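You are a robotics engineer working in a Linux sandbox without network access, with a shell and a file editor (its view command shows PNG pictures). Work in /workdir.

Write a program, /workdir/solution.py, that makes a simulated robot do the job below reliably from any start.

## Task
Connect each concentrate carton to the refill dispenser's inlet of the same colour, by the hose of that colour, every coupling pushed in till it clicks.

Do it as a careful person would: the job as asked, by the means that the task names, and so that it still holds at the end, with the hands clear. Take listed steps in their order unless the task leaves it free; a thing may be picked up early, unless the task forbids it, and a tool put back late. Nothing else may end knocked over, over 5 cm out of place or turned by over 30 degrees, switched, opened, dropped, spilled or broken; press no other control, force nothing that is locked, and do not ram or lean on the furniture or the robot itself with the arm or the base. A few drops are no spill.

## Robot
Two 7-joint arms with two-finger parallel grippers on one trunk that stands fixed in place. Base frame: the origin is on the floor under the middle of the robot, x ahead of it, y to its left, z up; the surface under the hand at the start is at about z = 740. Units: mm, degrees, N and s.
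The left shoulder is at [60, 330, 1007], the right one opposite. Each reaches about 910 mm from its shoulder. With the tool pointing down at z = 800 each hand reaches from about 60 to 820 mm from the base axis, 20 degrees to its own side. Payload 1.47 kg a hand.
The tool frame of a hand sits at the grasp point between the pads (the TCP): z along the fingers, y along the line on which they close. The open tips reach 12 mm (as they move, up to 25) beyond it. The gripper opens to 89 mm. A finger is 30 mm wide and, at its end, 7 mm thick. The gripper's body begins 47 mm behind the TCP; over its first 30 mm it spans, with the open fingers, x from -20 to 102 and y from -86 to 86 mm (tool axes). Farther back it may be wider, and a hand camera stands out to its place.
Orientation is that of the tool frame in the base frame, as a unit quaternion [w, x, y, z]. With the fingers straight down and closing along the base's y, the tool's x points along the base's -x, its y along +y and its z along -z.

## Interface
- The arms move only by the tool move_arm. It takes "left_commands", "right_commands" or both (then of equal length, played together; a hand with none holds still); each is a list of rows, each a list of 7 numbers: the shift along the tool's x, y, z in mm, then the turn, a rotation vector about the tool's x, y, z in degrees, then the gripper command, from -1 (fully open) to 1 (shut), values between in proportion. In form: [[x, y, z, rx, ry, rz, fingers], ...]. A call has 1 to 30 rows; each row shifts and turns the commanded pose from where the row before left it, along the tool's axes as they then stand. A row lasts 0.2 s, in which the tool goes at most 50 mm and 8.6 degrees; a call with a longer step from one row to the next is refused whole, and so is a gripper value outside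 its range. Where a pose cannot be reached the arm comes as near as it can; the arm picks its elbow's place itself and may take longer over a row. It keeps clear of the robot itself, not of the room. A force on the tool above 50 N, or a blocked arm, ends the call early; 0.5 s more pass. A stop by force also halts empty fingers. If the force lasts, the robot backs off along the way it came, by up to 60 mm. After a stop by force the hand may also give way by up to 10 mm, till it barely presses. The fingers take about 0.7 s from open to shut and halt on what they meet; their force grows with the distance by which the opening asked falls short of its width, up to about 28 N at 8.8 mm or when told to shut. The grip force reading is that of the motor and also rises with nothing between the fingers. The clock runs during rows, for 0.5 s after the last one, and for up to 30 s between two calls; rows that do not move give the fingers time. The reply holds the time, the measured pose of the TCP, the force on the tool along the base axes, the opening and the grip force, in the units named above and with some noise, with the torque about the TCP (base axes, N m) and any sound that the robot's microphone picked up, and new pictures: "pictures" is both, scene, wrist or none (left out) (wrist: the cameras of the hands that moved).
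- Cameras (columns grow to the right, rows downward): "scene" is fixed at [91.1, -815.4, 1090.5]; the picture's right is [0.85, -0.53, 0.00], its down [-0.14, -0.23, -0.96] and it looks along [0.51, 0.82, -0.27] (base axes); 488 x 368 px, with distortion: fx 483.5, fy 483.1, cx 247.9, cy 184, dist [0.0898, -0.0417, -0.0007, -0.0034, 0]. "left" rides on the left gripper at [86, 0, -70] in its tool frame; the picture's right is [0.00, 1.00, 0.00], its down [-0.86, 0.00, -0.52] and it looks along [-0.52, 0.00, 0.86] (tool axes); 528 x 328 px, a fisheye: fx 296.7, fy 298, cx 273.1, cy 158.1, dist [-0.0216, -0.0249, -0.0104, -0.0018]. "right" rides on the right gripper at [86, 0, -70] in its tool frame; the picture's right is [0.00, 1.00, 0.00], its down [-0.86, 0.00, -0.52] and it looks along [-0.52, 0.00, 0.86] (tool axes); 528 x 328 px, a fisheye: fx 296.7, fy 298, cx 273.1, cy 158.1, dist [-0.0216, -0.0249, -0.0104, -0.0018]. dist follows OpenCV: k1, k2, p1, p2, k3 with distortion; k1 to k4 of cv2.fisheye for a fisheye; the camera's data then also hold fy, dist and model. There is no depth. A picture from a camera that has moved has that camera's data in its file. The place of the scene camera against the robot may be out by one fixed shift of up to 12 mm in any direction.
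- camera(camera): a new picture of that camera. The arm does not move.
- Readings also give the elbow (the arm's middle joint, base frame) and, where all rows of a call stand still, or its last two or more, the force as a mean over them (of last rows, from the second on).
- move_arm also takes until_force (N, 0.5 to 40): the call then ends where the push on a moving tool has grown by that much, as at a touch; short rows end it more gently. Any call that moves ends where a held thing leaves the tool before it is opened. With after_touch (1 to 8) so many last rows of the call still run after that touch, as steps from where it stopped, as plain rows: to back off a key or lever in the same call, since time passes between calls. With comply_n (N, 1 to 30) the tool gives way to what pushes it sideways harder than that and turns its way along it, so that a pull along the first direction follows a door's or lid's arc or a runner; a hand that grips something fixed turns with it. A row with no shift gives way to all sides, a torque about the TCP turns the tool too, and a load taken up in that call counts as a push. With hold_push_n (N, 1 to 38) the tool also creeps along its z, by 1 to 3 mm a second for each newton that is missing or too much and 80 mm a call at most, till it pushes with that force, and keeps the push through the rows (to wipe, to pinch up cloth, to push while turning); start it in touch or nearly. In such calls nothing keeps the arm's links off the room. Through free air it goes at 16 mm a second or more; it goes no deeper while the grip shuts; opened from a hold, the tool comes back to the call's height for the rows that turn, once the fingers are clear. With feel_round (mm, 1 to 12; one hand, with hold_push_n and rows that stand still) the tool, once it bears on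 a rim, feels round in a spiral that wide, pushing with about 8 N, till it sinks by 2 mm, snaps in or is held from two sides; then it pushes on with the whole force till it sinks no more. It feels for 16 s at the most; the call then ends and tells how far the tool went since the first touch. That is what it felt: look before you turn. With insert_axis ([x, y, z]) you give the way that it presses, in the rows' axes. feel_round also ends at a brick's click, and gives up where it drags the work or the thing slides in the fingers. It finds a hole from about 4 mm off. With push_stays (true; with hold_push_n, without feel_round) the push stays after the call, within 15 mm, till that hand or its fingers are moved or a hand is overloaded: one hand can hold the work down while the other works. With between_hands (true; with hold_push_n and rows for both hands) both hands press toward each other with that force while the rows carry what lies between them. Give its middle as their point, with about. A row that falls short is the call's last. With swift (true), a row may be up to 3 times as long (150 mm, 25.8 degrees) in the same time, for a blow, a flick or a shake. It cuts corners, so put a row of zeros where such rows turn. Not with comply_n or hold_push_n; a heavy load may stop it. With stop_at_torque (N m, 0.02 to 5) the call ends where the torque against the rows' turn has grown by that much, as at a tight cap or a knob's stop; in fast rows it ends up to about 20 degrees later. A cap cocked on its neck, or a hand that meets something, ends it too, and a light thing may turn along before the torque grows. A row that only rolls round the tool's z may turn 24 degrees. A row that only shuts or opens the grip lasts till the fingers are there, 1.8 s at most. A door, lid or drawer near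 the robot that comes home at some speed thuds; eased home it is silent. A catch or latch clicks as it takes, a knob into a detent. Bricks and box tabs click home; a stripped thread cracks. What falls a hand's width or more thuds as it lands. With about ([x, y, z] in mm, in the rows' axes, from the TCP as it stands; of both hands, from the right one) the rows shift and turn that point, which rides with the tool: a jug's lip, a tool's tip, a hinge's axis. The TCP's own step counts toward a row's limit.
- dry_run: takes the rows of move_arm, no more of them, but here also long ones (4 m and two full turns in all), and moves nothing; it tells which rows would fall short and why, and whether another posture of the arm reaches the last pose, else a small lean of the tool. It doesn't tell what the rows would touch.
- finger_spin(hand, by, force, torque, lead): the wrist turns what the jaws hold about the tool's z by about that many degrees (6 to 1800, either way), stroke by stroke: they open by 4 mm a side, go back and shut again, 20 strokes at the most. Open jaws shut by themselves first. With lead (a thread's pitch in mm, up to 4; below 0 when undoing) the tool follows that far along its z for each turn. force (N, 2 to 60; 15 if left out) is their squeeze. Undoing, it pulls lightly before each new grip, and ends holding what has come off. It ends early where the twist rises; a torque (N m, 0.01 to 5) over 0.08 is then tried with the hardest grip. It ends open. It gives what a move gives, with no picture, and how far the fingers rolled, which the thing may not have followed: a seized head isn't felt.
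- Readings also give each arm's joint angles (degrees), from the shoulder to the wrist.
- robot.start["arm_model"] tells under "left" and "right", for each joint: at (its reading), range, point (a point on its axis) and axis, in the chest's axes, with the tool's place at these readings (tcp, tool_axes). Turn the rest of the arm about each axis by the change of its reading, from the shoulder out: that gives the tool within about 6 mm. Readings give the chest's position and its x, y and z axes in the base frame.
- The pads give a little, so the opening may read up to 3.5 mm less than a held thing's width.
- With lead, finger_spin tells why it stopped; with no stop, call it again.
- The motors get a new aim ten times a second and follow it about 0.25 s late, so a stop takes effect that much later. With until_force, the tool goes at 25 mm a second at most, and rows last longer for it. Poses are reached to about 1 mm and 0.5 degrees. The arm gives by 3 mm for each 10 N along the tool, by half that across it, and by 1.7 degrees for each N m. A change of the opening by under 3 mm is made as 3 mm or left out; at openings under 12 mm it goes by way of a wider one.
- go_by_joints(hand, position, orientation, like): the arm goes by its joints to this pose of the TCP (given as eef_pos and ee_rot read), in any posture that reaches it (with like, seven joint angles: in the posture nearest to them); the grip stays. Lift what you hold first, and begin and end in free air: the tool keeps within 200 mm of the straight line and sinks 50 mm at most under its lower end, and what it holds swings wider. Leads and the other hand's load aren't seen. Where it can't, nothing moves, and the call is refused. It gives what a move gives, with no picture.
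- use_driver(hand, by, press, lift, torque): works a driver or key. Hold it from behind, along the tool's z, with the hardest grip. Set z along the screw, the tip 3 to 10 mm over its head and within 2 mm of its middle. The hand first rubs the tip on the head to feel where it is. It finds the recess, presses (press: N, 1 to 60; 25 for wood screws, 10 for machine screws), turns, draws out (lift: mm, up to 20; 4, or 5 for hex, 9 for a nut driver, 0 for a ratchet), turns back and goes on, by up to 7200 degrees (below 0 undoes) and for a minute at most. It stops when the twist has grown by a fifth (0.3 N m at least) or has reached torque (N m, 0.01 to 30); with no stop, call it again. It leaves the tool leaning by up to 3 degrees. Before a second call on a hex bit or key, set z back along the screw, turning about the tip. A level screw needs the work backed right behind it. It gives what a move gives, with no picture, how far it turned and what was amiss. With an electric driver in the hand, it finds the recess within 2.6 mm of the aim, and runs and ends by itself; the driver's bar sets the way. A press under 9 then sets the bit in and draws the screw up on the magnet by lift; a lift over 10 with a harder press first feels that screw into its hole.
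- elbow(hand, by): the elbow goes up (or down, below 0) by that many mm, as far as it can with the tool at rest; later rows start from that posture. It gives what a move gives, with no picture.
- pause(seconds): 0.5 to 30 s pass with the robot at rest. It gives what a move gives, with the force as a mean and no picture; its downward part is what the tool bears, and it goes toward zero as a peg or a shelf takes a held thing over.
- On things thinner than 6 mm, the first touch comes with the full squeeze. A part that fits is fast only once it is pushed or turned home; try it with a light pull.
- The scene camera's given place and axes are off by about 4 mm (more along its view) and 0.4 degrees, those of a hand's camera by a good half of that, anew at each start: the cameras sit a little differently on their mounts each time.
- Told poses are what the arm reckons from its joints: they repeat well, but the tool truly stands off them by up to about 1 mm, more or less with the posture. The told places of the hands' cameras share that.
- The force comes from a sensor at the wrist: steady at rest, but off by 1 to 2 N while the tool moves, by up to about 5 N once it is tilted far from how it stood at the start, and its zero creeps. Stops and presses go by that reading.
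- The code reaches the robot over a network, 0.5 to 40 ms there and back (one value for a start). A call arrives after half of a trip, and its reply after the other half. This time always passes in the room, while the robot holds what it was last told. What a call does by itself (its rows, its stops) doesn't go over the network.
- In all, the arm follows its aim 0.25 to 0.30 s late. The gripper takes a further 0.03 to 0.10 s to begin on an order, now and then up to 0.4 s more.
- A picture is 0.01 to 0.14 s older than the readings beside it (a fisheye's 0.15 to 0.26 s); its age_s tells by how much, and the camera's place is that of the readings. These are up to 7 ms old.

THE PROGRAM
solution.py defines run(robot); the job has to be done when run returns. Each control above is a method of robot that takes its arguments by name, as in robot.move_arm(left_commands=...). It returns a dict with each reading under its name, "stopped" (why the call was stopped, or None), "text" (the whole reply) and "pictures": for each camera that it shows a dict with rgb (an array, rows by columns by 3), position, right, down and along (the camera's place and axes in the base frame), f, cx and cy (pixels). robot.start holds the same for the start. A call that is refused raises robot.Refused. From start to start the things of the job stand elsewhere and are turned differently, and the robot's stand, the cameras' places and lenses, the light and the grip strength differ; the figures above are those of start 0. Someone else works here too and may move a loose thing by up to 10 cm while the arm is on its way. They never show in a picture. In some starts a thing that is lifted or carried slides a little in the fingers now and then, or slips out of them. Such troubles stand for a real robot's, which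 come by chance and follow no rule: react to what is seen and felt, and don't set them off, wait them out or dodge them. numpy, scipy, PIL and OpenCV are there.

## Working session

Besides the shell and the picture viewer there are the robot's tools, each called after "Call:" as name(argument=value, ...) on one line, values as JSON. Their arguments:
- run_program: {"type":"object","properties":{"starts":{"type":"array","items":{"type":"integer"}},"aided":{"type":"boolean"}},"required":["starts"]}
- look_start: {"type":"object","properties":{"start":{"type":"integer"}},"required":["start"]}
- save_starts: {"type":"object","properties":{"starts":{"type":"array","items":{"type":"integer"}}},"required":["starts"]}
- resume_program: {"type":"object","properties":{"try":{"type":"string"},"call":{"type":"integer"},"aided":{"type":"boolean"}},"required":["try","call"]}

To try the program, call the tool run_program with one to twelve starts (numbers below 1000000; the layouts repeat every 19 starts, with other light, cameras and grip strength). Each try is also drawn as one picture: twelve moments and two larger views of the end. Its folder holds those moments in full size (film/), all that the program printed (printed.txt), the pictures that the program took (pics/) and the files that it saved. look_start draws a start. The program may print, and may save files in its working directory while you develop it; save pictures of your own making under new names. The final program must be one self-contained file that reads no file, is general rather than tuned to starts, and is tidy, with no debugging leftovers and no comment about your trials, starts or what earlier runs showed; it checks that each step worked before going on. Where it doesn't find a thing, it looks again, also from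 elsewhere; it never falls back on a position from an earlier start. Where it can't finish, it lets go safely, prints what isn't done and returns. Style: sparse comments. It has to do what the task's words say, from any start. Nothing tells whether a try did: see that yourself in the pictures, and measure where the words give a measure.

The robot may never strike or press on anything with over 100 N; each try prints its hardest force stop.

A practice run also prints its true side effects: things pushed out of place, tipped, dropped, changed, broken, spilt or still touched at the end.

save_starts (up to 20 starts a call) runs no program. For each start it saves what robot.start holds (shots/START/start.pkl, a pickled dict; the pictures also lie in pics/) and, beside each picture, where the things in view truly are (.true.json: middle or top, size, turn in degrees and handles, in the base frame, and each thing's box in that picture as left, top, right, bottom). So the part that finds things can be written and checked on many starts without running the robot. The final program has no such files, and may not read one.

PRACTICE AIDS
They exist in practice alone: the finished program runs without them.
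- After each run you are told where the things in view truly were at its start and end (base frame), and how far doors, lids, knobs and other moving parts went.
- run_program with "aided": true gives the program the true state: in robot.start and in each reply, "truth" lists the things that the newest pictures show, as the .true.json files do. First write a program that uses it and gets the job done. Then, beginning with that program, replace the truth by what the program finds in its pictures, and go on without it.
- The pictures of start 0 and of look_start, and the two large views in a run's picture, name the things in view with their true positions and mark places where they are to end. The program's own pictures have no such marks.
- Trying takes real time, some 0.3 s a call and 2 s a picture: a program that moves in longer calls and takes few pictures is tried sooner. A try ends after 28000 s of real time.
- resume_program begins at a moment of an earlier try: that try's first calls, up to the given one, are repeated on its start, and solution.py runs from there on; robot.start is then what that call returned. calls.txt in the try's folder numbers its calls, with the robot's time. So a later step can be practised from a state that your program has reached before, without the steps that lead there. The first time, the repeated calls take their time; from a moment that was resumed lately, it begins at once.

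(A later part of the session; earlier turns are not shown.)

Call:
run_program(starts=[195,196,197,198,199])

```text
start 195: the program ran to its end; ended at 2098 s after 1068 calls; force stops 0; side effects: none; picture: runs/038_start195/film.png
truly, at the start (base frame, mm): purple hose middle [353.0, 211.0, 745.0]; purple hose coupling middle [492.0, 212.0, 749.0], turned -108.0 degrees; purple hose coupling middle [473.0, 135.0, 749.0], turned -105.0 degrees; blue hose middle [300.0, 312.0, 745.0]; blue hose coupling middle [422.0, 381.0, 749.0], turned -75.0 degrees; blue hose coupling middle [428.0, 339.0, 749.0], turned -61.0 degrees; pink hose middle [311.0, 61.0, 744.0]; pink hose coupling middle [451.0, 80.0, 749.0], turned -99.0 degrees; pink hose coupling middle [439.0, 1.0, 749.0], turned -99.0 degrees; green hose middle [318.0, -148.0, 744.0]; green hose coupling middle [453.0, -190.0, 749.0], turned -90.0 degrees; green hose coupling middle [454.0, -110.0, 749.0], turned -91.0 degrees; yellow hose middle [311.0, -102.0, 745.0]; yellow hose coupling middle [446.0, -145.0, 749.0], turned -91.0 degrees; yellow hose coupling middle [447.0, -65.0, 749.0], turned -91.0 degrees; whitener carton middle [633.0, -165.0, 790.0], turned -90.0 degrees
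truly, at the end (base frame, mm): purple hose middle [424.0, 189.0, 760.0]; purple hose coupling middle [539.0, 340.0, 780.0], turned -88.0 degrees; purple hose coupling middle [539.0, 36.0, 780.0], turned -92.0 degrees; blue hose middle [419.0, 98.0, 763.0]; blue hose coupling middle [538.0, 240.0, 780.0], turned -87.0 degrees; blue hose coupling middle [539.0, -44.0, 780.0], turned -92.0 degrees; pink hose middle [407.0, 103.0, 758.0]; pink hose coupling middle [539.0, 155.0, 780.0], turned -90.0 degrees; pink hose coupling middle [539.0, 76.0, 779.0], turned -90.0 degrees; green hose middle [407.0, -83.0, 760.0]; green hose coupling middle [539.0, -166.0, 780.0], turned -90.0 degrees; green hose coupling middle [539.0, -5.0, 780.0], turned -89.0 degrees; yellow hose middle [407.0, -173.0, 760.0]; yellow hose coupling middle [539.0, -259.0, 780.0], turned -90.0 degrees; yellow hose coupling middle [539.0, -85.0, 780.0], turned -89.0 degrees; bleach carton middle [633.0, 341.0, 790.0], turned -90.0 degrees
Done: every coupling has clicked in.

start 196: the program ran to its end; ended at 1641 s after 843 calls; force stops 0; side effects: none; picture: runs/038_start196/film.png
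truly, at the start (base frame, mm): purple hose middle [334.0, 28.0, 747.0]; purple hose coupling middle [457.0, 108.0, 749.0], turned -72.0 degrees; purple hose coupling middle [471.0, 25.0, 750.0], turned -73.0 degrees; blue hose middle [282.0, 187.0, 744.0]; blue hose coupling middle [390.0, 277.0, 749.0], turned -67.0 degrees; blue hose coupling middle [422.0, 204.0, 749.0], turned -67.0 degrees; pink hose middle [353.0, -28.0, 744.0]; pink hose coupling middle [501.0, -36.0, 749.0], turned -108.0 degrees; pink hose coupling middle [461.0, -104.0, 749.0], turned -104.0 degrees; green hose middle [312.0, -418.0, 744.0]; green hose coupling middle [451.0, -395.0, 749.0], turned -64.0 degrees; green hose coupling middle [417.0, -323.0, 749.0], turned -64.0 degrees; yellow hose middle [365.0, -274.0, 744.0]; yellow hose coupling middle [509.0, -300.0, 749.0], turned -77.0 degrees; yellow hose coupling middle [490.0, -222.0, 749.0], turned -77.0 degrees; whitener carton middle [633.0, -265.0, 790.0], turned -90.0 degrees
truly, at the end (base frame, mm): purple hose middle [422.0, 87.0, 763.0]; purple hose coupling middle [537.0, 240.0, 780.0], turned -85.0 degrees; purple hose coupling middle [538.0, -64.0, 780.0], turned -92.0 degrees; blue hose middle [421.0, 1.0, 766.0]; blue hose coupling middle [539.0, 145.0, 780.0], turned -90.0 degrees; blue hose coupling middle [539.0, -145.0, 780.0], turned -90.0 degrees; pink hose middle [405.0, 16.0, 757.0]; pink hose coupling middle [539.0, 56.0, 779.0], turned -90.0 degrees; pink hose coupling middle [538.0, -25.0, 780.0], turned -90.0 degrees; green hose middle [407.0, -182.0, 759.0]; green hose coupling middle [539.0, -265.0, 780.0], turned -90.0 degrees; green hose coupling middle [539.0, -105.0, 780.0], turned -90.0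 degrees; yellow hose middle [408.0, -260.0, 762.0]; yellow hose coupling middle [540.0, -355.0, 780.0], turned -90.0 degrees; yellow hose coupling middle [539.0, -185.0, 780.0], turned -89.0 degrees; sweeper wheel middle [540.0, 582.0, 770.0], turned -90.0 degrees
Done: every coupling has clicked in.

start 197: the program ran to its end; ended at 1678 s after 851 calls; force stops 0; side effects: none; picture: runs/038_start197/film.png
truly, at the start (base frame, mm): purple hose middle [479.0, 92.0, 746.0]; purple hose coupling middle [612.0, 126.0, 749.0], turned -91.0 degrees; purple hose coupling middle [615.0, 69.0, 749.0], turned -84.0 degrees; blue hose middle [505.0, 269.0, 744.0]; blue hose coupling middle [634.0, 324.0, 749.0], turned -83.0 degrees; blue hose coupling middle [644.0, 245.0, 749.0], turned -83.0 degrees; pink hose middle [488.0, 66.0, 746.0]; pink hose coupling middle [634.0, 88.0, 749.0], turned -93.0 degrees; pink hose coupling middle [611.0, 30.0, 749.0], turned -87.0 degrees; green hose middle [473.0, -215.0, 744.0]; green hose coupling middle [583.0, -305.0, 749.0], turned -113.0 degrees; green hose coupling middle [614.0, -231.0, 749.0], turned -113.0 degrees; yellow hose middle [503.0, -42.0, 744.0]; yellow hose coupling middle [608.0, -137.0, 749.0], turned -118.0 degrees; yellow hose coupling middle [639.0, -72.0, 749.0], turned -116.0 degrees
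truly, at the end (base frame, mm): purple hose middle [572.0, 185.0, 765.0]; purple hose coupling middle [689.0, 335.0, 780.0], turned -89.0 degrees; purple hose coupling middle [689.0, 35.0, 780.0], turned -90.0 degrees; blue hose middle [570.0, 102.0, 764.0]; blue hose coupling middle [689.0, 245.0, 780.0], turned -89.0 degrees; blue hose coupling middle [688.0, -44.0, 780.0], turned -92.0 degrees; pink hose middle [556.0, 120.0, 757.0]; pink hose coupling middle [689.0, 156.0, 780.0], turned -90.0 degrees; pink hose coupling middle [688.0, 75.0, 780.0], turned -90.0 degrees; green hose middle [557.0, -90.0, 758.0]; green hose coupling middle [689.0, -165.0, 780.0], turned -90.0 degrees; green hose coupling middle [688.0, -5.0, 780.0], turned -89.0 degrees; yellow hose middle [557.0, -172.0, 761.0]; yellow hose coupling middle [690.0, -255.0, 780.0], turned -90.0 degrees; yellow hose coupling middle [688.0, -85.0, 780.0], turned -89.0 degrees
Done: every coupling has clicked in.

start 198: the program ran to its end; ended at 1549 s after 813 calls; force stops 0; side effects: none; picture: runs/038_start198/film.png
truly, at the start (base frame, mm): purple hose middle [293.0, 211.0, 745.0]; purple hose coupling middle [435.0, 216.0, 749.0], turned -105.0 degrees; purple hose coupling middle [409.0, 126.0, 749.0], turned -111.0 degrees; blue hose middle [280.0, 247.0, 748.0]; blue hose coupling middle [326.0, 395.0, 750.0], turned -31.0 degrees; blue hose coupling middle [417.0, 294.0, 750.0], turned -54.0 degrees; pink hose middle [341.0, -1.0, 747.0]; pink hose coupling middle [472.0, 66.0, 749.0], turned -77.0 degrees; pink hose coupling middle [473.0, -11.0, 749.0], turned -76.0 degrees; green hose middle [319.0, -298.0, 744.0]; green hose coupling middle [458.0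, -269.0, 749.0], turned -62.0 degrees; green hose coupling middle [420.0, -199.0, 749.0], turned -62.0 degrees; yellow hose middle [301.0, -108.0, 746.0]; yellow hose coupling middle [441.0, -149.0, 749.0], turned -93.0 degrees; yellow hose coupling middle [431.0, -88.0, 750.0], turned -99.0 degrees; whitener carton middle [632.0, -165.0, 790.0], turned -90.0 degrees
truly, at the end (base frame, mm): purple hose middle [424.0, 186.0, 760.0]; purple hose coupling middle [539.0, 339.0, 780.0], turned -89.0 degrees; purple hose coupling middle [539.0, 35.0, 780.0], turned -91.0 degrees; blue hose middle [422.0, 102.0, 763.0]; blue hose coupling middle [539.0, 245.0, 780.0], turned -89.0 degrees; blue hose coupling middle [539.0, -45.0, 780.0], turned -92.0 degrees; pink hose middle [430.0, 52.0, 764.0]; pink hose coupling middle [539.0, 155.0, 780.0], turned -90.0 degrees; pink hose coupling middle [539.0, 74.0, 780.0], turned -88.0 degrees; green hose middle [406.0, -83.0, 763.0]; green hose coupling middle [539.0, -165.0, 780.0], turned -90.0 degrees; green hose coupling middle [539.0, -6.0, 780.0], turned -90.0 degrees; yellow hose middle [420.0, -129.0, 760.0]; yellow hose coupling middle [538.0, -260.0, 780.0], turned -94.0 degrees; yellow hose coupling middle [539.0, -85.0, 780.0], turned -91.0 degrees; bleach carton middle [633.0, 339.0, 790.0], turned -90.0 degrees
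Done: every coupling has clicked in.

start 199: the program ran to its end; ended at 1655 s after 898 calls; force stops 0; side effects: none; picture: runs/038_start199/film.png
truly, at the start (base frame, mm): purple hose middle [386.0, 104.0, 744.0]; purple hose coupling middle [527.0, 114.0, 749.0], turned -102.0 degrees; purple hose coupling middle [510.0, 36.0, 749.0], turned -102.0 degrees; blue hose middle [448.0, 155.0, 747.0]; blue hose coupling middle [555.0, 221.0, 749.0], turned -58.0 degrees; blue hose coupling middle [597.0, 153.0, 749.0], turned -58.0 degrees; pink hose middle [458.0, -49.0, 744.0]; pink hose coupling middle [593.0, -6.0, 749.0], turned -89.0 degrees; pink hose coupling middle [594.0, -86.0, 749.0], turned -89.0 degrees; green hose middle [367.0, -203.0, 744.0]; green hose coupling middle [484.0, -282.0, 749.0], turned -108.0 degrees; green hose coupling middle [508.0, -206.0, 749.0], turned -108.0 degrees; yellow hose middle [468.0, -246.0, 750.0]; yellow hose coupling middle [598.0, -206.0, 749.0], turned -60.0 degrees; yellow hose coupling middle [558.0, -136.0, 749.0], turned -60.0 degrees; whitener carton middle [733.0, -265.0, 790.0], turned -90.0 degrees
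truly, at the end (base frame, mm): purple hose middle [523.0, 86.0, 762.0]; purple hose coupling middle [639.0, 235.0, 780.0], turned -89.0 degrees; purple hose coupling middle [639.0, -65.0, 780.0], turned -91.0 degrees; blue hose middle [524.0, 15.0, 766.0]; blue hose coupling middle [639.0, 146.0, 780.0], turned -89.0 degrees; blue hose coupling middle [639.0, -145.0, 780.0], turned -92.0 degrees; pink hose middle [506.0, 5.0, 758.0]; pink hose coupling middle [639.0, 57.0, 780.0], turned -90.0 degrees; pink hose coupling middle [639.0, -26.0, 779.0], turned -89.0 degrees; green hose middle [507.0, -185.0, 759.0]; green hose coupling middle [639.0, -265.0, 780.0], turned -90.0 degrees; green hose coupling middle [639.0, -105.0, 779.0], turned -89.0 degrees; yellow hose middle [508.0, -278.0, 763.0]; yellow hose coupling middle [639.0, -355.0, 780.0], turned -90.0 degrees; yellow hose coupling middle [639.0, -185.0, 780.0], turned -90.0 degrees; sweeper wheel middle [640.0, 582.0, 770.0], turned -90.0 degrees
Done: every coupling has clicked in.
```

```bash
cd /workdir && md5sum solution.py && ls runs | tail -6
```

```text
0918238252238a79841a444abbd22e62  solution.py
037_start193
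038_start195
038_start196
038_start197
038_start198
038_start199
```

View /workdir/runs/038_start198/film.png

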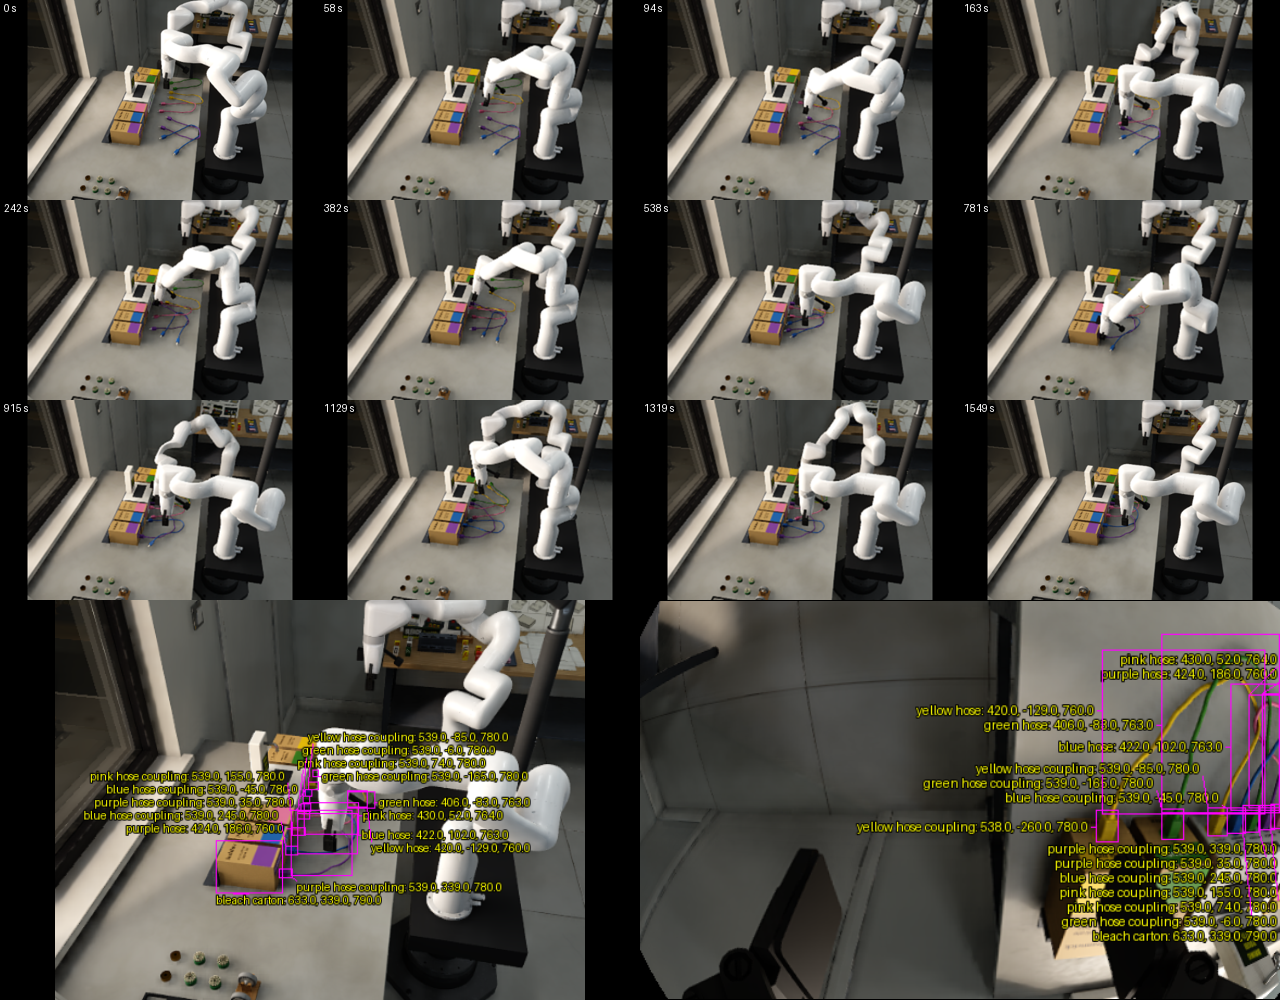

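Call:
run_program(starts=[200,201,202,203,204])

```text
start 200: the program ran to its end; ended at 1582 s after 838 calls; force stops 0; side effects: none; picture: runs/039_start200/film.png
truly, at the start (base frame, mm): purple hose middle [445.0, 48.0, 744.0]; purple hose coupling middle [570.0, 118.0, 749.0], turned -75.0 degrees; purple hose coupling middle [576.0, 62.0, 749.0], turned -66.0 degrees; blue hose middle [436.0, 251.0, 744.0]; blue hose coupling middle [562.0, 314.0, 749.0], turned -80.0 degrees; blue hose coupling middle [576.0, 235.0, 749.0], turned -80.0 degrees; pink hose middle [430.0, -39.0, 748.0]; pink hose coupling middle [568.0, -27.0, 749.0], turned -99.0 degrees; pink hose coupling middle [560.0, -72.0, 749.0], turned -89.0 degrees; green hose middle [433.0, -420.0, 744.0]; green hose coupling middle [571.0, -389.0, 749.0], turned -61.0 degrees; green hose coupling middle [533.0, -319.0, 749.0], turned -61.0 degrees; yellow hose middle [471.0, -126.0, 746.0]; yellow hose coupling middle [547.0, -249.0, 749.0], turned -135.0 degrees; yellow hose coupling middle [585.0, -195.0, 749.0], turned -139.0 degrees; hand wash carton middle [732.0, 55.0, 790.0], turned -90.0 degrees
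truly, at the end (base frame, mm): purple hose middle [523.0, 86.0, 761.0]; purple hose coupling middle [639.0, 235.0, 780.0], turned -89.0 degrees; purple hose coupling middle [639.0, -64.0, 780.0], turned -91.0 degrees; blue hose middle [521.0, 2.0, 765.0]; blue hose coupling middle [639.0, 145.0, 780.0], turned -89.0 degrees; blue hose coupling middle [639.0, -144.0, 780.0], turned -91.0 degrees; pink hose middle [532.0, -49.0, 761.0]; pink hose coupling middle [639.0, 55.0, 780.0], turned -90.0 degrees; pink hose coupling middle [639.0, -25.0, 780.0], turned -88.0 degrees; green hose middle [507.0, -183.0, 763.0]; green hose coupling middle [639.0, -265.0, 780.0], turned -90.0 degrees; green hose coupling middle [639.0, -105.0, 780.0], turned -90.0 degrees; yellow hose middle [519.0, -231.0, 760.0]; yellow hose coupling middle [639.0, -354.0, 780.0], turned -91.0 degrees; yellow hose coupling middle [639.0, -184.0, 780.0], turned -91.0 degrees; sweeper wheel middle [640.0, 582.0, 770.0], turned -90.0 degrees
Done: every coupling has clicked in.

start 201: the program ran to its end; ended at 2978 s after 1398 calls; force stops 0; side effects: none; picture: runs/039_start201/film.png
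truly, at the start (base frame, mm): purple hose middle [392.0, 60.0, 744.0]; purple hose coupling middle [504.0, 146.0, 749.0], turned -69.0 degrees; purple hose coupling middle [533.0, 71.0, 749.0], turned -69.0 degrees; blue hose middle [367.0, 321.0, 744.0]; blue hose coupling middle [505.0, 293.0, 749.0], turned -118.0 degrees; blue hose coupling middle [468.0, 222.0, 749.0], turned -118.0 degrees; pink hose middle [477.0, 66.0, 752.0]; pink hose coupling middle [607.0, 45.0, 749.0], turned -108.0 degrees; pink hose coupling middle [582.0, -31.0, 749.0], turned -108.0 degrees; green hose middle [450.0, -347.0, 744.0]; green hose coupling middle [589.0, -322.0, 749.0], turned -63.0 degrees; green hose coupling middle [553.0, -250.0, 749.0], turned -63.0 degrees; yellow hose middle [451.0, -165.0, 744.0]; yellow hose coupling middle [591.0, -177.0, 749.0], turned -78.0 degrees; yellow hose coupling middle [575.0, -98.0, 749.0], turned -78.0 degrees; floor cleaner carton middle [732.0, 195.0, 790.0], turned -90.0 degrees
truly, at the end (base frame, mm): purple hose middle [523.0, 134.0, 761.0]; purple hose coupling middle [639.0, 285.0, 780.0], turned -90.0 degrees; purple hose coupling middle [639.0, -14.0, 780.0], turned -92.0 degrees; blue hose middle [521.0, 56.0, 766.0]; blue hose coupling middle [639.0, 195.0, 780.0], turned -88.0 degrees; blue hose coupling middle [638.0, -94.0, 780.0], turned -92.0 degrees; pink hose middle [526.0, 111.0, 764.0]; pink hose coupling middle [639.0, 105.0, 780.0], turned -90.0 degrees; pink hose coupling middle [639.0, 26.0, 780.0], turned -90.0 degrees; green hose middle [507.0, -134.0, 761.0]; green hose coupling middle [639.0, -215.0, 780.0], turned -90.0 degrees; green hose coupling middle [639.0, -55.0, 780.0], turned -89.0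 degrees; yellow hose middle [507.0, -220.0, 762.0]; yellow hose coupling middle [638.0, -310.0, 780.0], turned -92.0 degrees; yellow hose coupling middle [638.0, -135.0, 780.0], turned -89.0 degrees; sweeper wheel middle [641.0, 632.0, 770.0], turned -90.0 degrees
Done: every coupling has clicked in.

start 202: the program ran to its end; ended at 1725 s after 877 calls; force stops 0; side effects: none; picture: runs/039_start202/film.png
truly, at the start (base frame, mm): purple hose middle [465.0, 103.0, 744.0]; purple hose coupling middle [606.0, 109.0, 749.0], turned -104.0 degrees; purple hose coupling middle [587.0, 31.0, 749.0], turned -104.0 degrees; blue hose middle [353.0, 185.0, 744.0]; blue hose coupling middle [488.0, 177.0, 749.0], turned -111.0 degrees; blue hose coupling middle [475.0, 113.0, 750.0], turned -106.0 degrees; pink hose middle [446.0, -19.0, 744.0]; pink hose coupling middle [587.0, -36.0, 749.0], turned -113.0 degrees; pink hose coupling middle [555.0, -109.0, 749.0], turned -113.0 degrees; green hose middle [404.0, -387.0, 744.0]; green hose coupling middle [545.0, -401.0, 749.0], turned -79.0 degrees; green hose coupling middle [531.0, -323.0, 749.0], turned -79.0 degrees; yellow hose middle [443.0, -168.0, 744.0]; yellow hose coupling middle [564.0, -241.0, 749.0], turned -105.0 degrees; yellow hose coupling middle [585.0, -164.0, 749.0], turned -105.0 degrees
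truly, at the end (base frame, mm): purple hose middle [523.0, 85.0, 765.0]; purple hose coupling middle [639.0, 235.0, 780.0], turned -89.0 degrees; purple hose coupling middle [639.0, -64.0, 780.0], turned -90.0 degrees; blue hose middle [521.0, 2.0, 764.0]; blue hose coupling middle [639.0, 145.0, 780.0], turned -90.0 degrees; blue hose coupling middle [639.0, -144.0, 780.0], turned -91.0 degrees; pink hose middle [506.0, 15.0, 757.0]; pink hose coupling middle [639.0, 56.0, 780.0], turned -90.0 degrees; pink hose coupling middle [639.0, -24.0, 780.0], turned -90.0 degrees; green hose middle [510.0, -206.0, 761.0]; green hose coupling middle [639.0, -265.0, 780.0], turned -90.0 degrees; green hose coupling middle [639.0, -105.0, 780.0], turned -89.0 degrees; yellow hose middle [510.0, -249.0, 762.0]; yellow hose coupling middle [640.0, -355.0, 780.0], turned -90.0 degrees; yellow hose coupling middle [639.0, -184.0, 780.0], turned -90.0 degrees; sweeper wheel middle [640.0, 582.0, 770.0], turned -90.0 degrees
Done: every coupling has clicked in.

start 203: the program ran to its end; ended at 1826 s after 902 calls; force stops 0; side effects: none; picture: runs/039_start203/film.png
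truly, at the start (base frame, mm): purple hose middle [294.0, 124.0, 746.0]; purple hose coupling middle [434.0, 121.0, 749.0], turned -108.0 degrees; purple hose coupling middle [411.0, 41.0, 749.0], turned -110.0 degrees; blue hose middle [362.0, 288.0, 744.0]; blue hose coupling middle [470.0, 378.0, 749.0], turned -66.0 degrees; blue hose coupling middle [502.0, 305.0, 749.0], turned -66.0 degrees; pink hose middle [361.0, 42.0, 744.0]; pink hose coupling middle [497.0, 78.0, 749.0], turned -92.0 degrees; pink hose coupling middle [495.0, -2.0, 749.0], turned -92.0 degrees; green hose middle [267.0, -189.0, 744.0]; green hose coupling middle [391.0, -257.0, 749.0], turned -103.0 degrees; green hose coupling middle [408.0, -179.0, 749.0], turned -103.0 degrees; yellow hose middle [343.0, -83.0, 744.0]; yellow hose coupling middle [479.0, -121.0, 749.0], turned -89.0 degrees; yellow hose coupling middle [478.0, -41.0, 749.0], turned -89.0 degrees; hand wash carton middle [632.0, 155.0, 790.0], turned -90.0 degrees
truly, at the end (base frame, mm): purple hose middle [422.0, 185.0, 773.0]; purple hose coupling middle [539.0, 335.0, 780.0], turned -89.0 degrees; purple hose coupling middle [539.0, 35.0, 780.0], turned -91.0 degrees; blue hose middle [420.0, 102.0, 765.0]; blue hose coupling middle [539.0, 245.0, 780.0], turned -89.0 degrees; blue hose coupling middle [539.0, -45.0, 780.0], turned -92.0 degrees; pink hose middle [406.0, 106.0, 759.0]; pink hose coupling middle [539.0, 155.0, 780.0], turned -90.0 degrees; pink hose coupling middle [538.0, 75.0, 780.0], turned -90.0 degrees; green hose middle [407.0, -83.0, 758.0]; green hose coupling middle [539.0, -165.0, 780.0], turned -90.0 degrees; green hose coupling middle [539.0, -5.0, 780.0], turned -90.0 degrees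; yellow hose middle [407.0, -168.0, 761.0]; yellow hose coupling middle [538.0, -260.0, 780.0], turned -94.0 degrees; yellow hose coupling middle [539.0, -85.0, 780.0], turned -89.0 degrees; bleach carton middle [633.0, 335.0, 790.0], turned -90.0 degrees
Done: every coupling has clicked in.

start 204: the program ran to its end; ended at 1493 s after 819 calls; force stops 0; side effects: none; picture: runs/039_start204/film.png
truly, at the start (base frame, mm): purple hose middle [442.0, 1.0, 749.0]; purple hose coupling middle [512.0, 125.0, 749.0], turned -43.0 degrees; purple hose coupling middle [540.0, 86.0, 749.0], turned -32.0 degrees; blue hose middle [347.0, 211.0, 743.0]; blue hose coupling middle [479.0, 261.0, 749.0], turned -86.0 degrees; blue hose coupling middle [485.0, 181.0, 749.0], turned -86.0 degrees; pink hose middle [416.0, -29.0, 744.0]; pink hose coupling middle [556.0, -49.0, 749.0], turned -114.0 degrees; pink hose coupling middle [525.0, -112.0, 749.0], turned -111.0 degrees; green hose middle [453.0, -267.0, 748.0]; green hose coupling middle [503.0, -396.0, 749.0], turned -139.0 degrees; green hose coupling middle [590.0, -335.0, 749.0], turned -129.0 degrees; yellow hose middle [448.0, -240.0, 745.0]; yellow hose coupling middle [595.0, -254.0, 750.0], turned -82.0 degrees; yellow hose coupling middle [567.0, -184.0, 749.0], turned -85.0 degrees
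truly, at the end (base frame, mm): purple hose middle [523.0, 86.0, 763.0]; purple hose coupling middle [639.0, 235.0, 780.0], turned -89.0 degrees; purple hose coupling middle [639.0, -64.0, 780.0], turned -92.0 degrees; blue hose middle [521.0, 1.0, 766.0]; blue hose coupling middle [639.0, 145.0, 780.0], turned -89.0 degrees; blue hose coupling middle [639.0, -145.0, 780.0], turned -90.0 degrees; pink hose middle [506.0, 9.0, 758.0]; pink hose coupling middle [639.0, 56.0, 780.0], turned -90.0 degrees; pink hose coupling middle [639.0, -25.0, 780.0], turned -90.0 degrees; green hose middle [507.0, -187.0, 760.0]; green hose coupling middle [639.0, -265.0, 780.0], turned -90.0 degrees; green hose coupling middle [639.0, -105.0, 780.0], turned -89.0 degrees; yellow hose middle [508.0, -264.0, 760.0]; yellow hose coupling middle [640.0, -355.0, 780.0], turned -90.0 degrees; yellow hose coupling middle [639.0, -185.0, 780.0], turned -90.0 degrees; sweeper wheel middle [640.0, 582.0, 770.0], turned -90.0 degrees
Done: every coupling has clicked in.
```

Call:
run_program(starts=[205,206,207,208,209])

```text
start 205: the program ran to its end; ended at 4175 s after 2225 calls; force stops 1, the hardest at 80 N; side effects: refill dish tipped; refill dish on the floor; picture: runs/040_start205/film.png
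truly, at the start (base frame, mm): purple hose middle [329.0, 139.0, 774.0]; purple hose coupling middle [421.0, 245.0, 751.0], turned -41.0 degrees; purple hose coupling middle [463.0, 155.0, 752.0], turned 8.0 degrees; blue hose middle [347.0, 406.0, 744.0]; blue hose coupling middle [488.0, 414.0, 749.0], turned -103.0 degrees; blue hose coupling middle [469.0, 336.0, 749.0], turned -103.0 degrees; pink hose middle [365.0, 60.0, 744.0]; pink hose coupling middle [508.0, 58.0, 749.0], turned -105.0 degrees; pink hose coupling middle [482.0, -16.0, 749.0], turned -106.0 degrees; green hose middle [311.0, -177.0, 744.0]; green hose coupling middle [397.0, -288.0, 749.0], turned -126.0 degrees; green hose coupling middle [442.0, -229.0, 749.0], turned -129.0 degrees; yellow hose middle [357.0, -117.0, 748.0]; yellow hose coupling middle [477.0, -55.0, 749.0], turned -49.0 degrees; yellow hose coupling middle [462.0, -37.0, 749.0], turned -69.0 degrees; refill dispenser middle [633.0, -5.0, 875.0], turned -90.0 degrees
truly, at the end (base frame, mm): purple hose middle [430.0, 190.0, 773.0]; purple hose coupling middle [539.0, 338.0, 780.0], turned -103.0 degrees; purple hose coupling middle [539.0, 36.0, 780.0], turned 88.0 degrees; blue hose middle [421.0, 108.0, 762.0]; blue hose coupling middle [539.0, 245.0, 780.0], turned -89.0 degrees; blue hose coupling middle [539.0, -44.0, 780.0], turned -92.0 degrees; pink hose middle [420.0, 139.0, 762.0]; pink hose coupling middle [539.0, 155.0, 780.0], turned -90.0 degrees; pink hose coupling middle [539.0, 75.0, 780.0], turned -89.0 degrees; green hose middle [407.0, -87.0, 758.0]; green hose coupling middle [539.0, -165.0, 780.0], turned -90.0 degrees; green hose coupling middle [539.0, -5.0, 779.0], turned -89.0 degrees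; yellow hose middle [355.0, -116.0, 753.0]; yellow hose coupling middle [388.0, -268.0, 750.0], turned -127.0 degrees; yellow hose coupling middle [539.0, -85.0, 780.0], turned -89.0 degrees; bleach carton middle [633.0, 338.0, 790.0], turned -90.0 degrees
Not done: 1 of the yellow hose's two couplings not clicked in.

start 206: the program ran to its end; ended at 1463 s after 776 calls; force stops 0; side effects: none; picture: runs/040_start206/film.png
truly, at the start (base frame, mm): purple hose middle [411.0, 56.0, 744.0]; purple hose coupling middle [541.0, 111.0, 749.0], turned -83.0 degrees; purple hose coupling middle [550.0, 32.0, 749.0], turned -83.0 degrees; blue hose middle [395.0, 234.0, 744.0]; blue hose coupling middle [531.0, 270.0, 749.0], turned -92.0 degrees; blue hose coupling middle [529.0, 190.0, 749.0], turned -92.0 degrees; pink hose middle [409.0, -74.0, 744.0]; pink hose coupling middle [540.0, -20.0, 749.0], turned -84.0 degrees; pink hose coupling middle [548.0, -100.0, 749.0], turned -84.0 degrees; green hose middle [451.0, -328.0, 744.0]; green hose coupling middle [584.0, -378.0, 749.0], turned -94.0 degrees; green hose coupling middle [590.0, -298.0, 749.0], turned -94.0 degrees; yellow hose middle [462.0, -185.0, 744.0]; yellow hose coupling middle [597.0, -228.0, 749.0], turned -91.0 degrees; yellow hose coupling middle [599.0, -148.0, 749.0], turned -91.0 degrees; hand wash carton middle [732.0, 55.0, 790.0], turned -90.0 degrees
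truly, at the end (base frame, mm): purple hose middle [523.0, 89.0, 764.0]; purple hose coupling middle [639.0, 240.0, 780.0], turned -88.0 degrees; purple hose coupling middle [639.0, -64.0, 780.0], turned -92.0 degrees; blue hose middle [520.0, 2.0, 767.0]; blue hose coupling middle [639.0, 145.0, 780.0], turned -89.0 degrees; blue hose coupling middle [638.0, -143.0, 780.0], turned -92.0 degrees; pink hose middle [506.0, 6.0, 758.0]; pink hose coupling middle [639.0, 56.0, 780.0], turned -90.0 degrees; pink hose coupling middle [639.0, -24.0, 780.0], turned -90.0 degrees; green hose middle [507.0, -185.0, 758.0]; green hose coupling middle [639.0, -265.0, 780.0], turned -90.0 degrees; green hose coupling middle [639.0, -104.0, 780.0], turned -90.0 degrees; yellow hose middle [507.0, -271.0, 760.0]; yellow hose coupling middle [639.0, -355.0, 779.0], turned -91.0 degrees; yellow hose coupling middle [638.0, -184.0, 780.0], turned -90.0 degrees; sweeper wheel middle [640.0, 582.0, 770.0], turned -90.0 degrees
Done: every coupling has clicked in.

start 207: the program ran to its end; ended at 1586 s after 825 calls; force stops 0; side effects: none; picture: runs/040_start207/film.png
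truly, at the start (base frame, mm): purple hose middle [413.0, 197.0, 744.0]; purple hose coupling middle [552.0, 148.0, 749.0], turned -126.0 degrees; purple hose coupling middle [492.0, 85.0, 750.0], turned -126.0 degrees; blue hose middle [429.0, 231.0, 749.0]; blue hose coupling middle [549.0, 296.0, 749.0], turned -79.0 degrees; blue hose coupling middle [568.0, 239.0, 750.0], turned -71.0 degrees; pink hose middle [458.0, 58.0, 744.0]; pink hose coupling middle [592.0, 97.0, 749.0], turned -93.0 degrees; pink hose coupling middle [595.0, 16.0, 749.0], turned -91.0 degrees; green hose middle [437.0, -222.0, 745.0]; green hose coupling middle [505.0, -348.0, 749.0], turned -137.0 degrees; green hose coupling middle [558.0, -290.0, 750.0], turned -137.0 degrees; yellow hose middle [451.0, -228.0, 748.0]; yellow hose coupling middle [586.0, -180.0, 749.0], turned -55.0 degrees; yellow hose coupling middle [530.0, -110.0, 750.0], turned -48.0 degrees
truly, at the end (base frame, mm): purple hose middle [525.0, 139.0, 763.0]; purple hose coupling middle [639.0, 293.0, 780.0], turned -89.0 degrees; purple hose coupling middle [639.0, -15.0, 780.0], turned -90.0 degrees; blue hose middle [520.0, 52.0, 766.0]; blue hose coupling middle [639.0, 195.0, 780.0], turned -89.0 degrees; blue hose coupling middle [639.0, -95.0, 780.0], turned -92.0 degrees; pink hose middle [506.0, 56.0, 758.0]; pink hose coupling middle [639.0, 105.0, 780.0], turned -90.0 degrees; pink hose coupling middle [639.0, 25.0, 780.0], turned -90.0 degrees; green hose middle [507.0, -137.0, 758.0]; green hose coupling middle [639.0, -215.0, 780.0], turned -90.0 degrees; green hose coupling middle [639.0, -55.0, 780.0], turned -89.0 degrees; yellow hose middle [507.0, -221.0, 760.0]; yellow hose coupling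 middle [640.0, -305.0, 780.0], turned -90.0 degrees; yellow hose coupling middle [639.0, -136.0, 780.0], turned -89.0 degrees; sweeper wheel middle [640.0, 632.0, 770.0], turned -90.0 degrees
Done: every coupling has clicked in.

start 208: the program ran to its end; ended at 1609 s after 844 calls; force stops 0; side effects: none; picture: runs/040_start208/film.png
truly, at the start (base frame, mm): purple hose middle [397.0, 99.0, 744.0]; purple hose coupling middle [515.0, 181.0, 749.0], turned -71.0 degrees; purple hose coupling middle [541.0, 87.0, 749.0], turned -78.0 degrees; blue hose middle [389.0, 260.0, 744.0]; blue hose coupling middle [505.0, 340.0, 749.0], turned -72.0 degrees; blue hose coupling middle [530.0, 264.0, 749.0], turned -72.0 degrees; pink hose middle [359.0, -32.0, 745.0]; pink hose coupling middle [497.0, -6.0, 749.0], turned -93.0 degrees; pink hose coupling middle [487.0, -37.0, 749.0], turned -76.0 degrees; green hose middle [387.0, -271.0, 744.0]; green hose coupling middle [511.0, -338.0, 749.0], turned -102.0 degrees; green hose coupling middle [528.0, -260.0, 749.0], turned -102.0 degrees; yellow hose middle [392.0, -123.0, 745.0]; yellow hose coupling middle [534.0, -183.0, 749.0], turned -100.0 degrees; yellow hose coupling middle [519.0, -91.0, 749.0], turned -98.0 degrees
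truly, at the end (base frame, mm): purple hose middle [476.0, 121.0, 762.0]; purple hose coupling middle [587.0, 289.0, 780.0], turned -85.0 degrees; purple hose coupling middle [589.0, -15.0, 780.0], turned -91.0 degrees; blue hose middle [475.0, 69.0, 761.0]; blue hose coupling middle [589.0, 195.0, 780.0], turned -90.0 degrees; blue hose coupling middle [589.0, -95.0, 780.0], turned -91.0 degrees; pink hose middle [476.0, 7.0, 761.0]; pink hose coupling middle [589.0, 105.0, 780.0], turned -89.0 degrees; pink hose coupling middle [589.0, 24.0, 780.0], turned -88.0 degrees; green hose middle [457.0, -134.0, 764.0]; green hose coupling middle [589.0, -216.0, 780.0], turned -90.0 degrees; green hose coupling middle [589.0, -55.0, 779.0], turned -90.0 degrees; yellow hose middle [474.0, -173.0, 763.0]; yellow hose coupling middle [589.0, -305.0, 780.0], turned -91.0 degrees; yellow hose coupling middle [589.0, -135.0, 780.0], turned -91.0 degrees; sweeper wheel middle [591.0, 632.0, 770.0], turned -90.0 degrees
Done: every coupling has clicked in.

start 209: the program ran to its end; ended at 1386 s after 742 calls; force stops 0; side effects: none; picture: runs/040_start209/film.png
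truly, at the start (base frame, mm): purple hose middle [404.0, 88.0, 744.0]; purple hose coupling middle [537.0, 135.0, 749.0], turned -88.0 degrees; purple hose coupling middle [542.0, 55.0, 749.0], turned -87.0 degrees; blue hose middle [334.0, 189.0, 745.0]; blue hose coupling middle [481.0, 180.0, 749.0], turned -110.0 degrees; blue hose coupling middle [424.0, 69.0, 750.0], turned -128.0 degrees; pink hose middle [435.0, -50.0, 744.0]; pink hose coupling middle [574.0, -26.0, 749.0], turned -97.0 degrees; pink hose coupling middle [564.0, -105.0, 749.0], turned -97.0 degrees; green hose middle [387.0, -344.0, 744.0]; green hose coupling middle [526.0, -368.0, 749.0], turned -84.0 degrees; green hose coupling middle [517.0, -289.0, 749.0], turned -84.0 degrees; yellow hose middle [455.0, -221.0, 744.0]; yellow hose coupling middle [594.0, -245.0, 749.0], turned -83.0 degrees; yellow hose coupling middle [585.0, -165.0, 749.0], turned -83.0 degrees
truly, at the end (base frame, mm): purple hose middle [523.0, 86.0, 764.0]; purple hose coupling middle [639.0, 235.0, 780.0], turned -89.0 degrees; purple hose coupling middle [639.0, -65.0, 780.0], turned -91.0 degrees; blue hose middle [520.0, 1.0, 767.0]; blue hose coupling middle [639.0, 145.0, 780.0], turned -89.0 degrees; blue hose coupling middle [639.0, -145.0, 780.0], turned -91.0 degrees; pink hose middle [506.0, 6.0, 758.0]; pink hose coupling middle [639.0, 56.0, 780.0], turned -90.0 degrees; pink hose coupling middle [639.0, -25.0, 780.0], turned -90.0 degrees; green hose middle [507.0, -187.0, 760.0]; green hose coupling middle [639.0, -265.0, 780.0], turned -90.0 degrees; green hose coupling middle [639.0, -105.0, 780.0], turned -90.0 degrees; yellow hose middle [508.0, -266.0, 759.0]; yellow hose coupling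 middle [640.0, -355.0, 780.0], turned -90.0 degrees; yellow hose coupling middle [639.0, -185.0, 780.0], turned -90.0 degrees; sweeper wheel middle [640.0, 582.0, 770.0], turned -90.0 degrees
Done: every coupling has clicked in.
```

View /workdir/runs/040_start205/film.png

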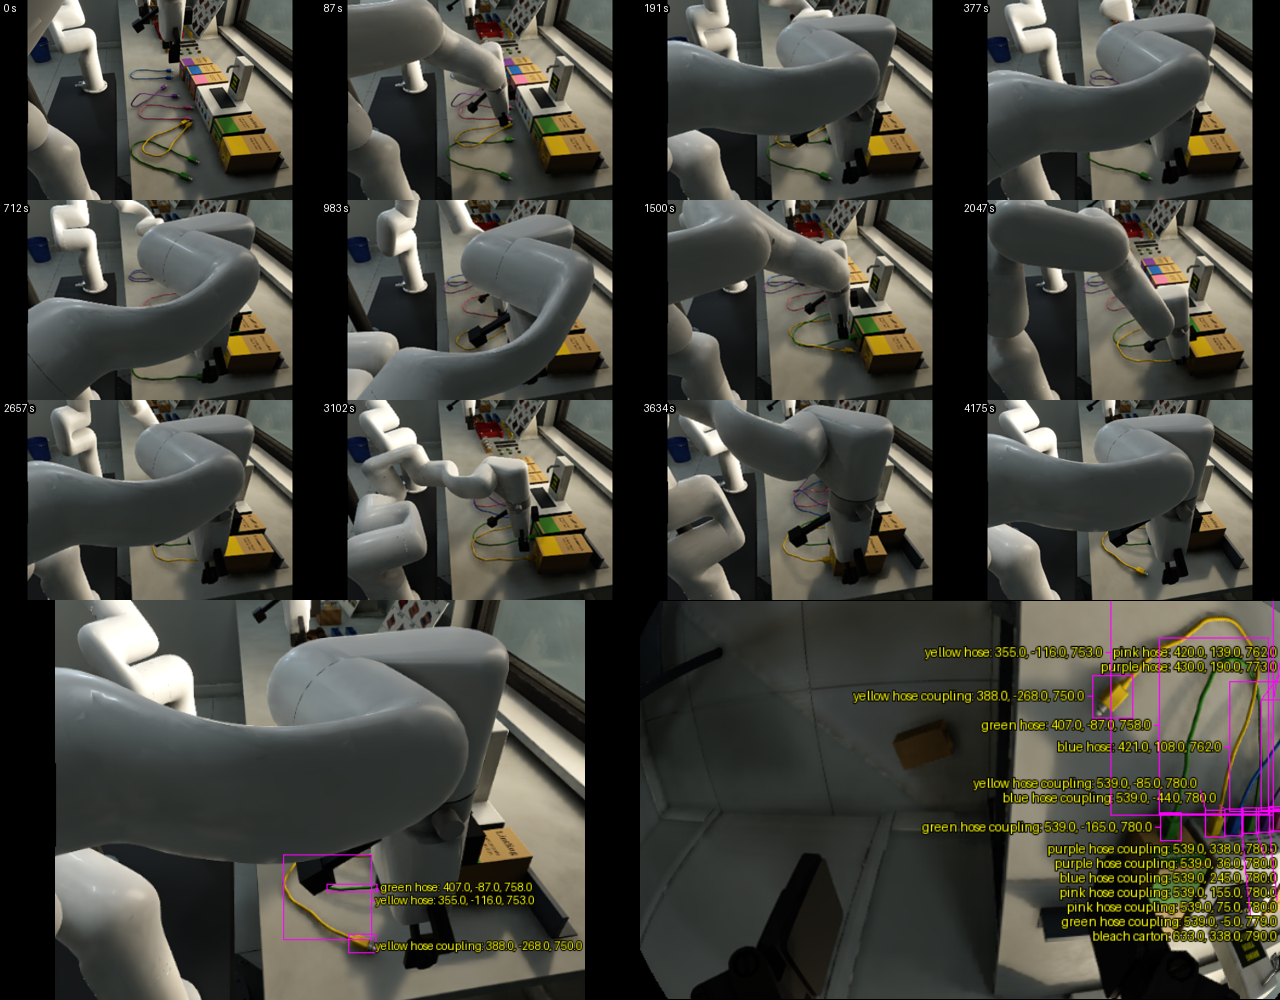

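```bash
cd /workdir; ls runs/040_start205 | head; ls runs/040_start205/pics | wc -l; cat runs/040_start205/printed.txt | head; head -5 runs/040_start205/calls.txt; cat t38.py t39.py; cat build.sh st.sh
```

```text
calls.txt
film
film.png
pics
printed.txt
solution.py
1692
Not done: 1 of the yellow hose's two couplings not clicked in.
1 2.1 s move_arm
2 3.9 s move_arm
3 6.2 s move_arm
4 8.6 s move_arm
5 11.2 s move_arm
import json,glob,sys,numpy as np
run=sys.argv[1]
calls={int(l.split()[0]):(float(l.split()[1]),l.split()[3]) for l in open(f'runs/{run}/calls.txt')}
rows=[]
for f in glob.glob(f'runs/{run}/pics/*.json'):
    n,h=f.split('/')[-1][:-5].split('_')[:2]
    if h=='scene':continue
    j=json.load(open(f))
    if 'position' not in j: continue
    r,d,a=(np.array(j[k]) for k in('right','down','along'))
    x=-0.857*d-0.515*a;z=-0.515*d+0.857*a
    tcp=np.array(j['position'])-86*x+70*z
    rows.append((int(n),h,tcp))
rows.sort(key=lambda r:r[0])
last=None;line=''
for n,h,t in rows:
    if t[2]>975: continue
    if last is None or n-last>2: print(line);line=''
    line+=' %d%s(%d,%d,%d)'%(n,h[0],*t);last=n
print(line)
import sys
L=[l.split() for l in open(f'/workdir/runs/{sys.argv[1]}/calls.txt')]
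a,b=int(sys.argv[2]),int(sys.argv[3]);out=''
for p,l in zip(L,L[1:]):
    n=int(l[0])
    if a<=n<=b:
        d=float(l[1])-float(p[1])
        tag='' if l[3]=='move_arm' else l[3][:3].upper()
        out+=(' [%d]'%n if n%10==0 else '')+' %.1f%s'%(d,tag)
print(out)
cd /workdir && cat src/[a-z]_*.py ex/harness.py > solution.py && python3 -c "import solution"
for d in runs/$1*; do echo "== $d snaps $(grep -c snap $d/notes.txt) moves $(grep -c '^-- ' $d/notes.txt) tugs $(grep -c '^-- tug' $d/notes.txt)"; cat $d/printed.txt; grep -E "missed|drawn out|back out.*, |no click|felt|FAILED|regrip|swung|shove|seat |probe|width|hooked|tug held|refused" $d/notes.txt | cut -c1-130; done
```

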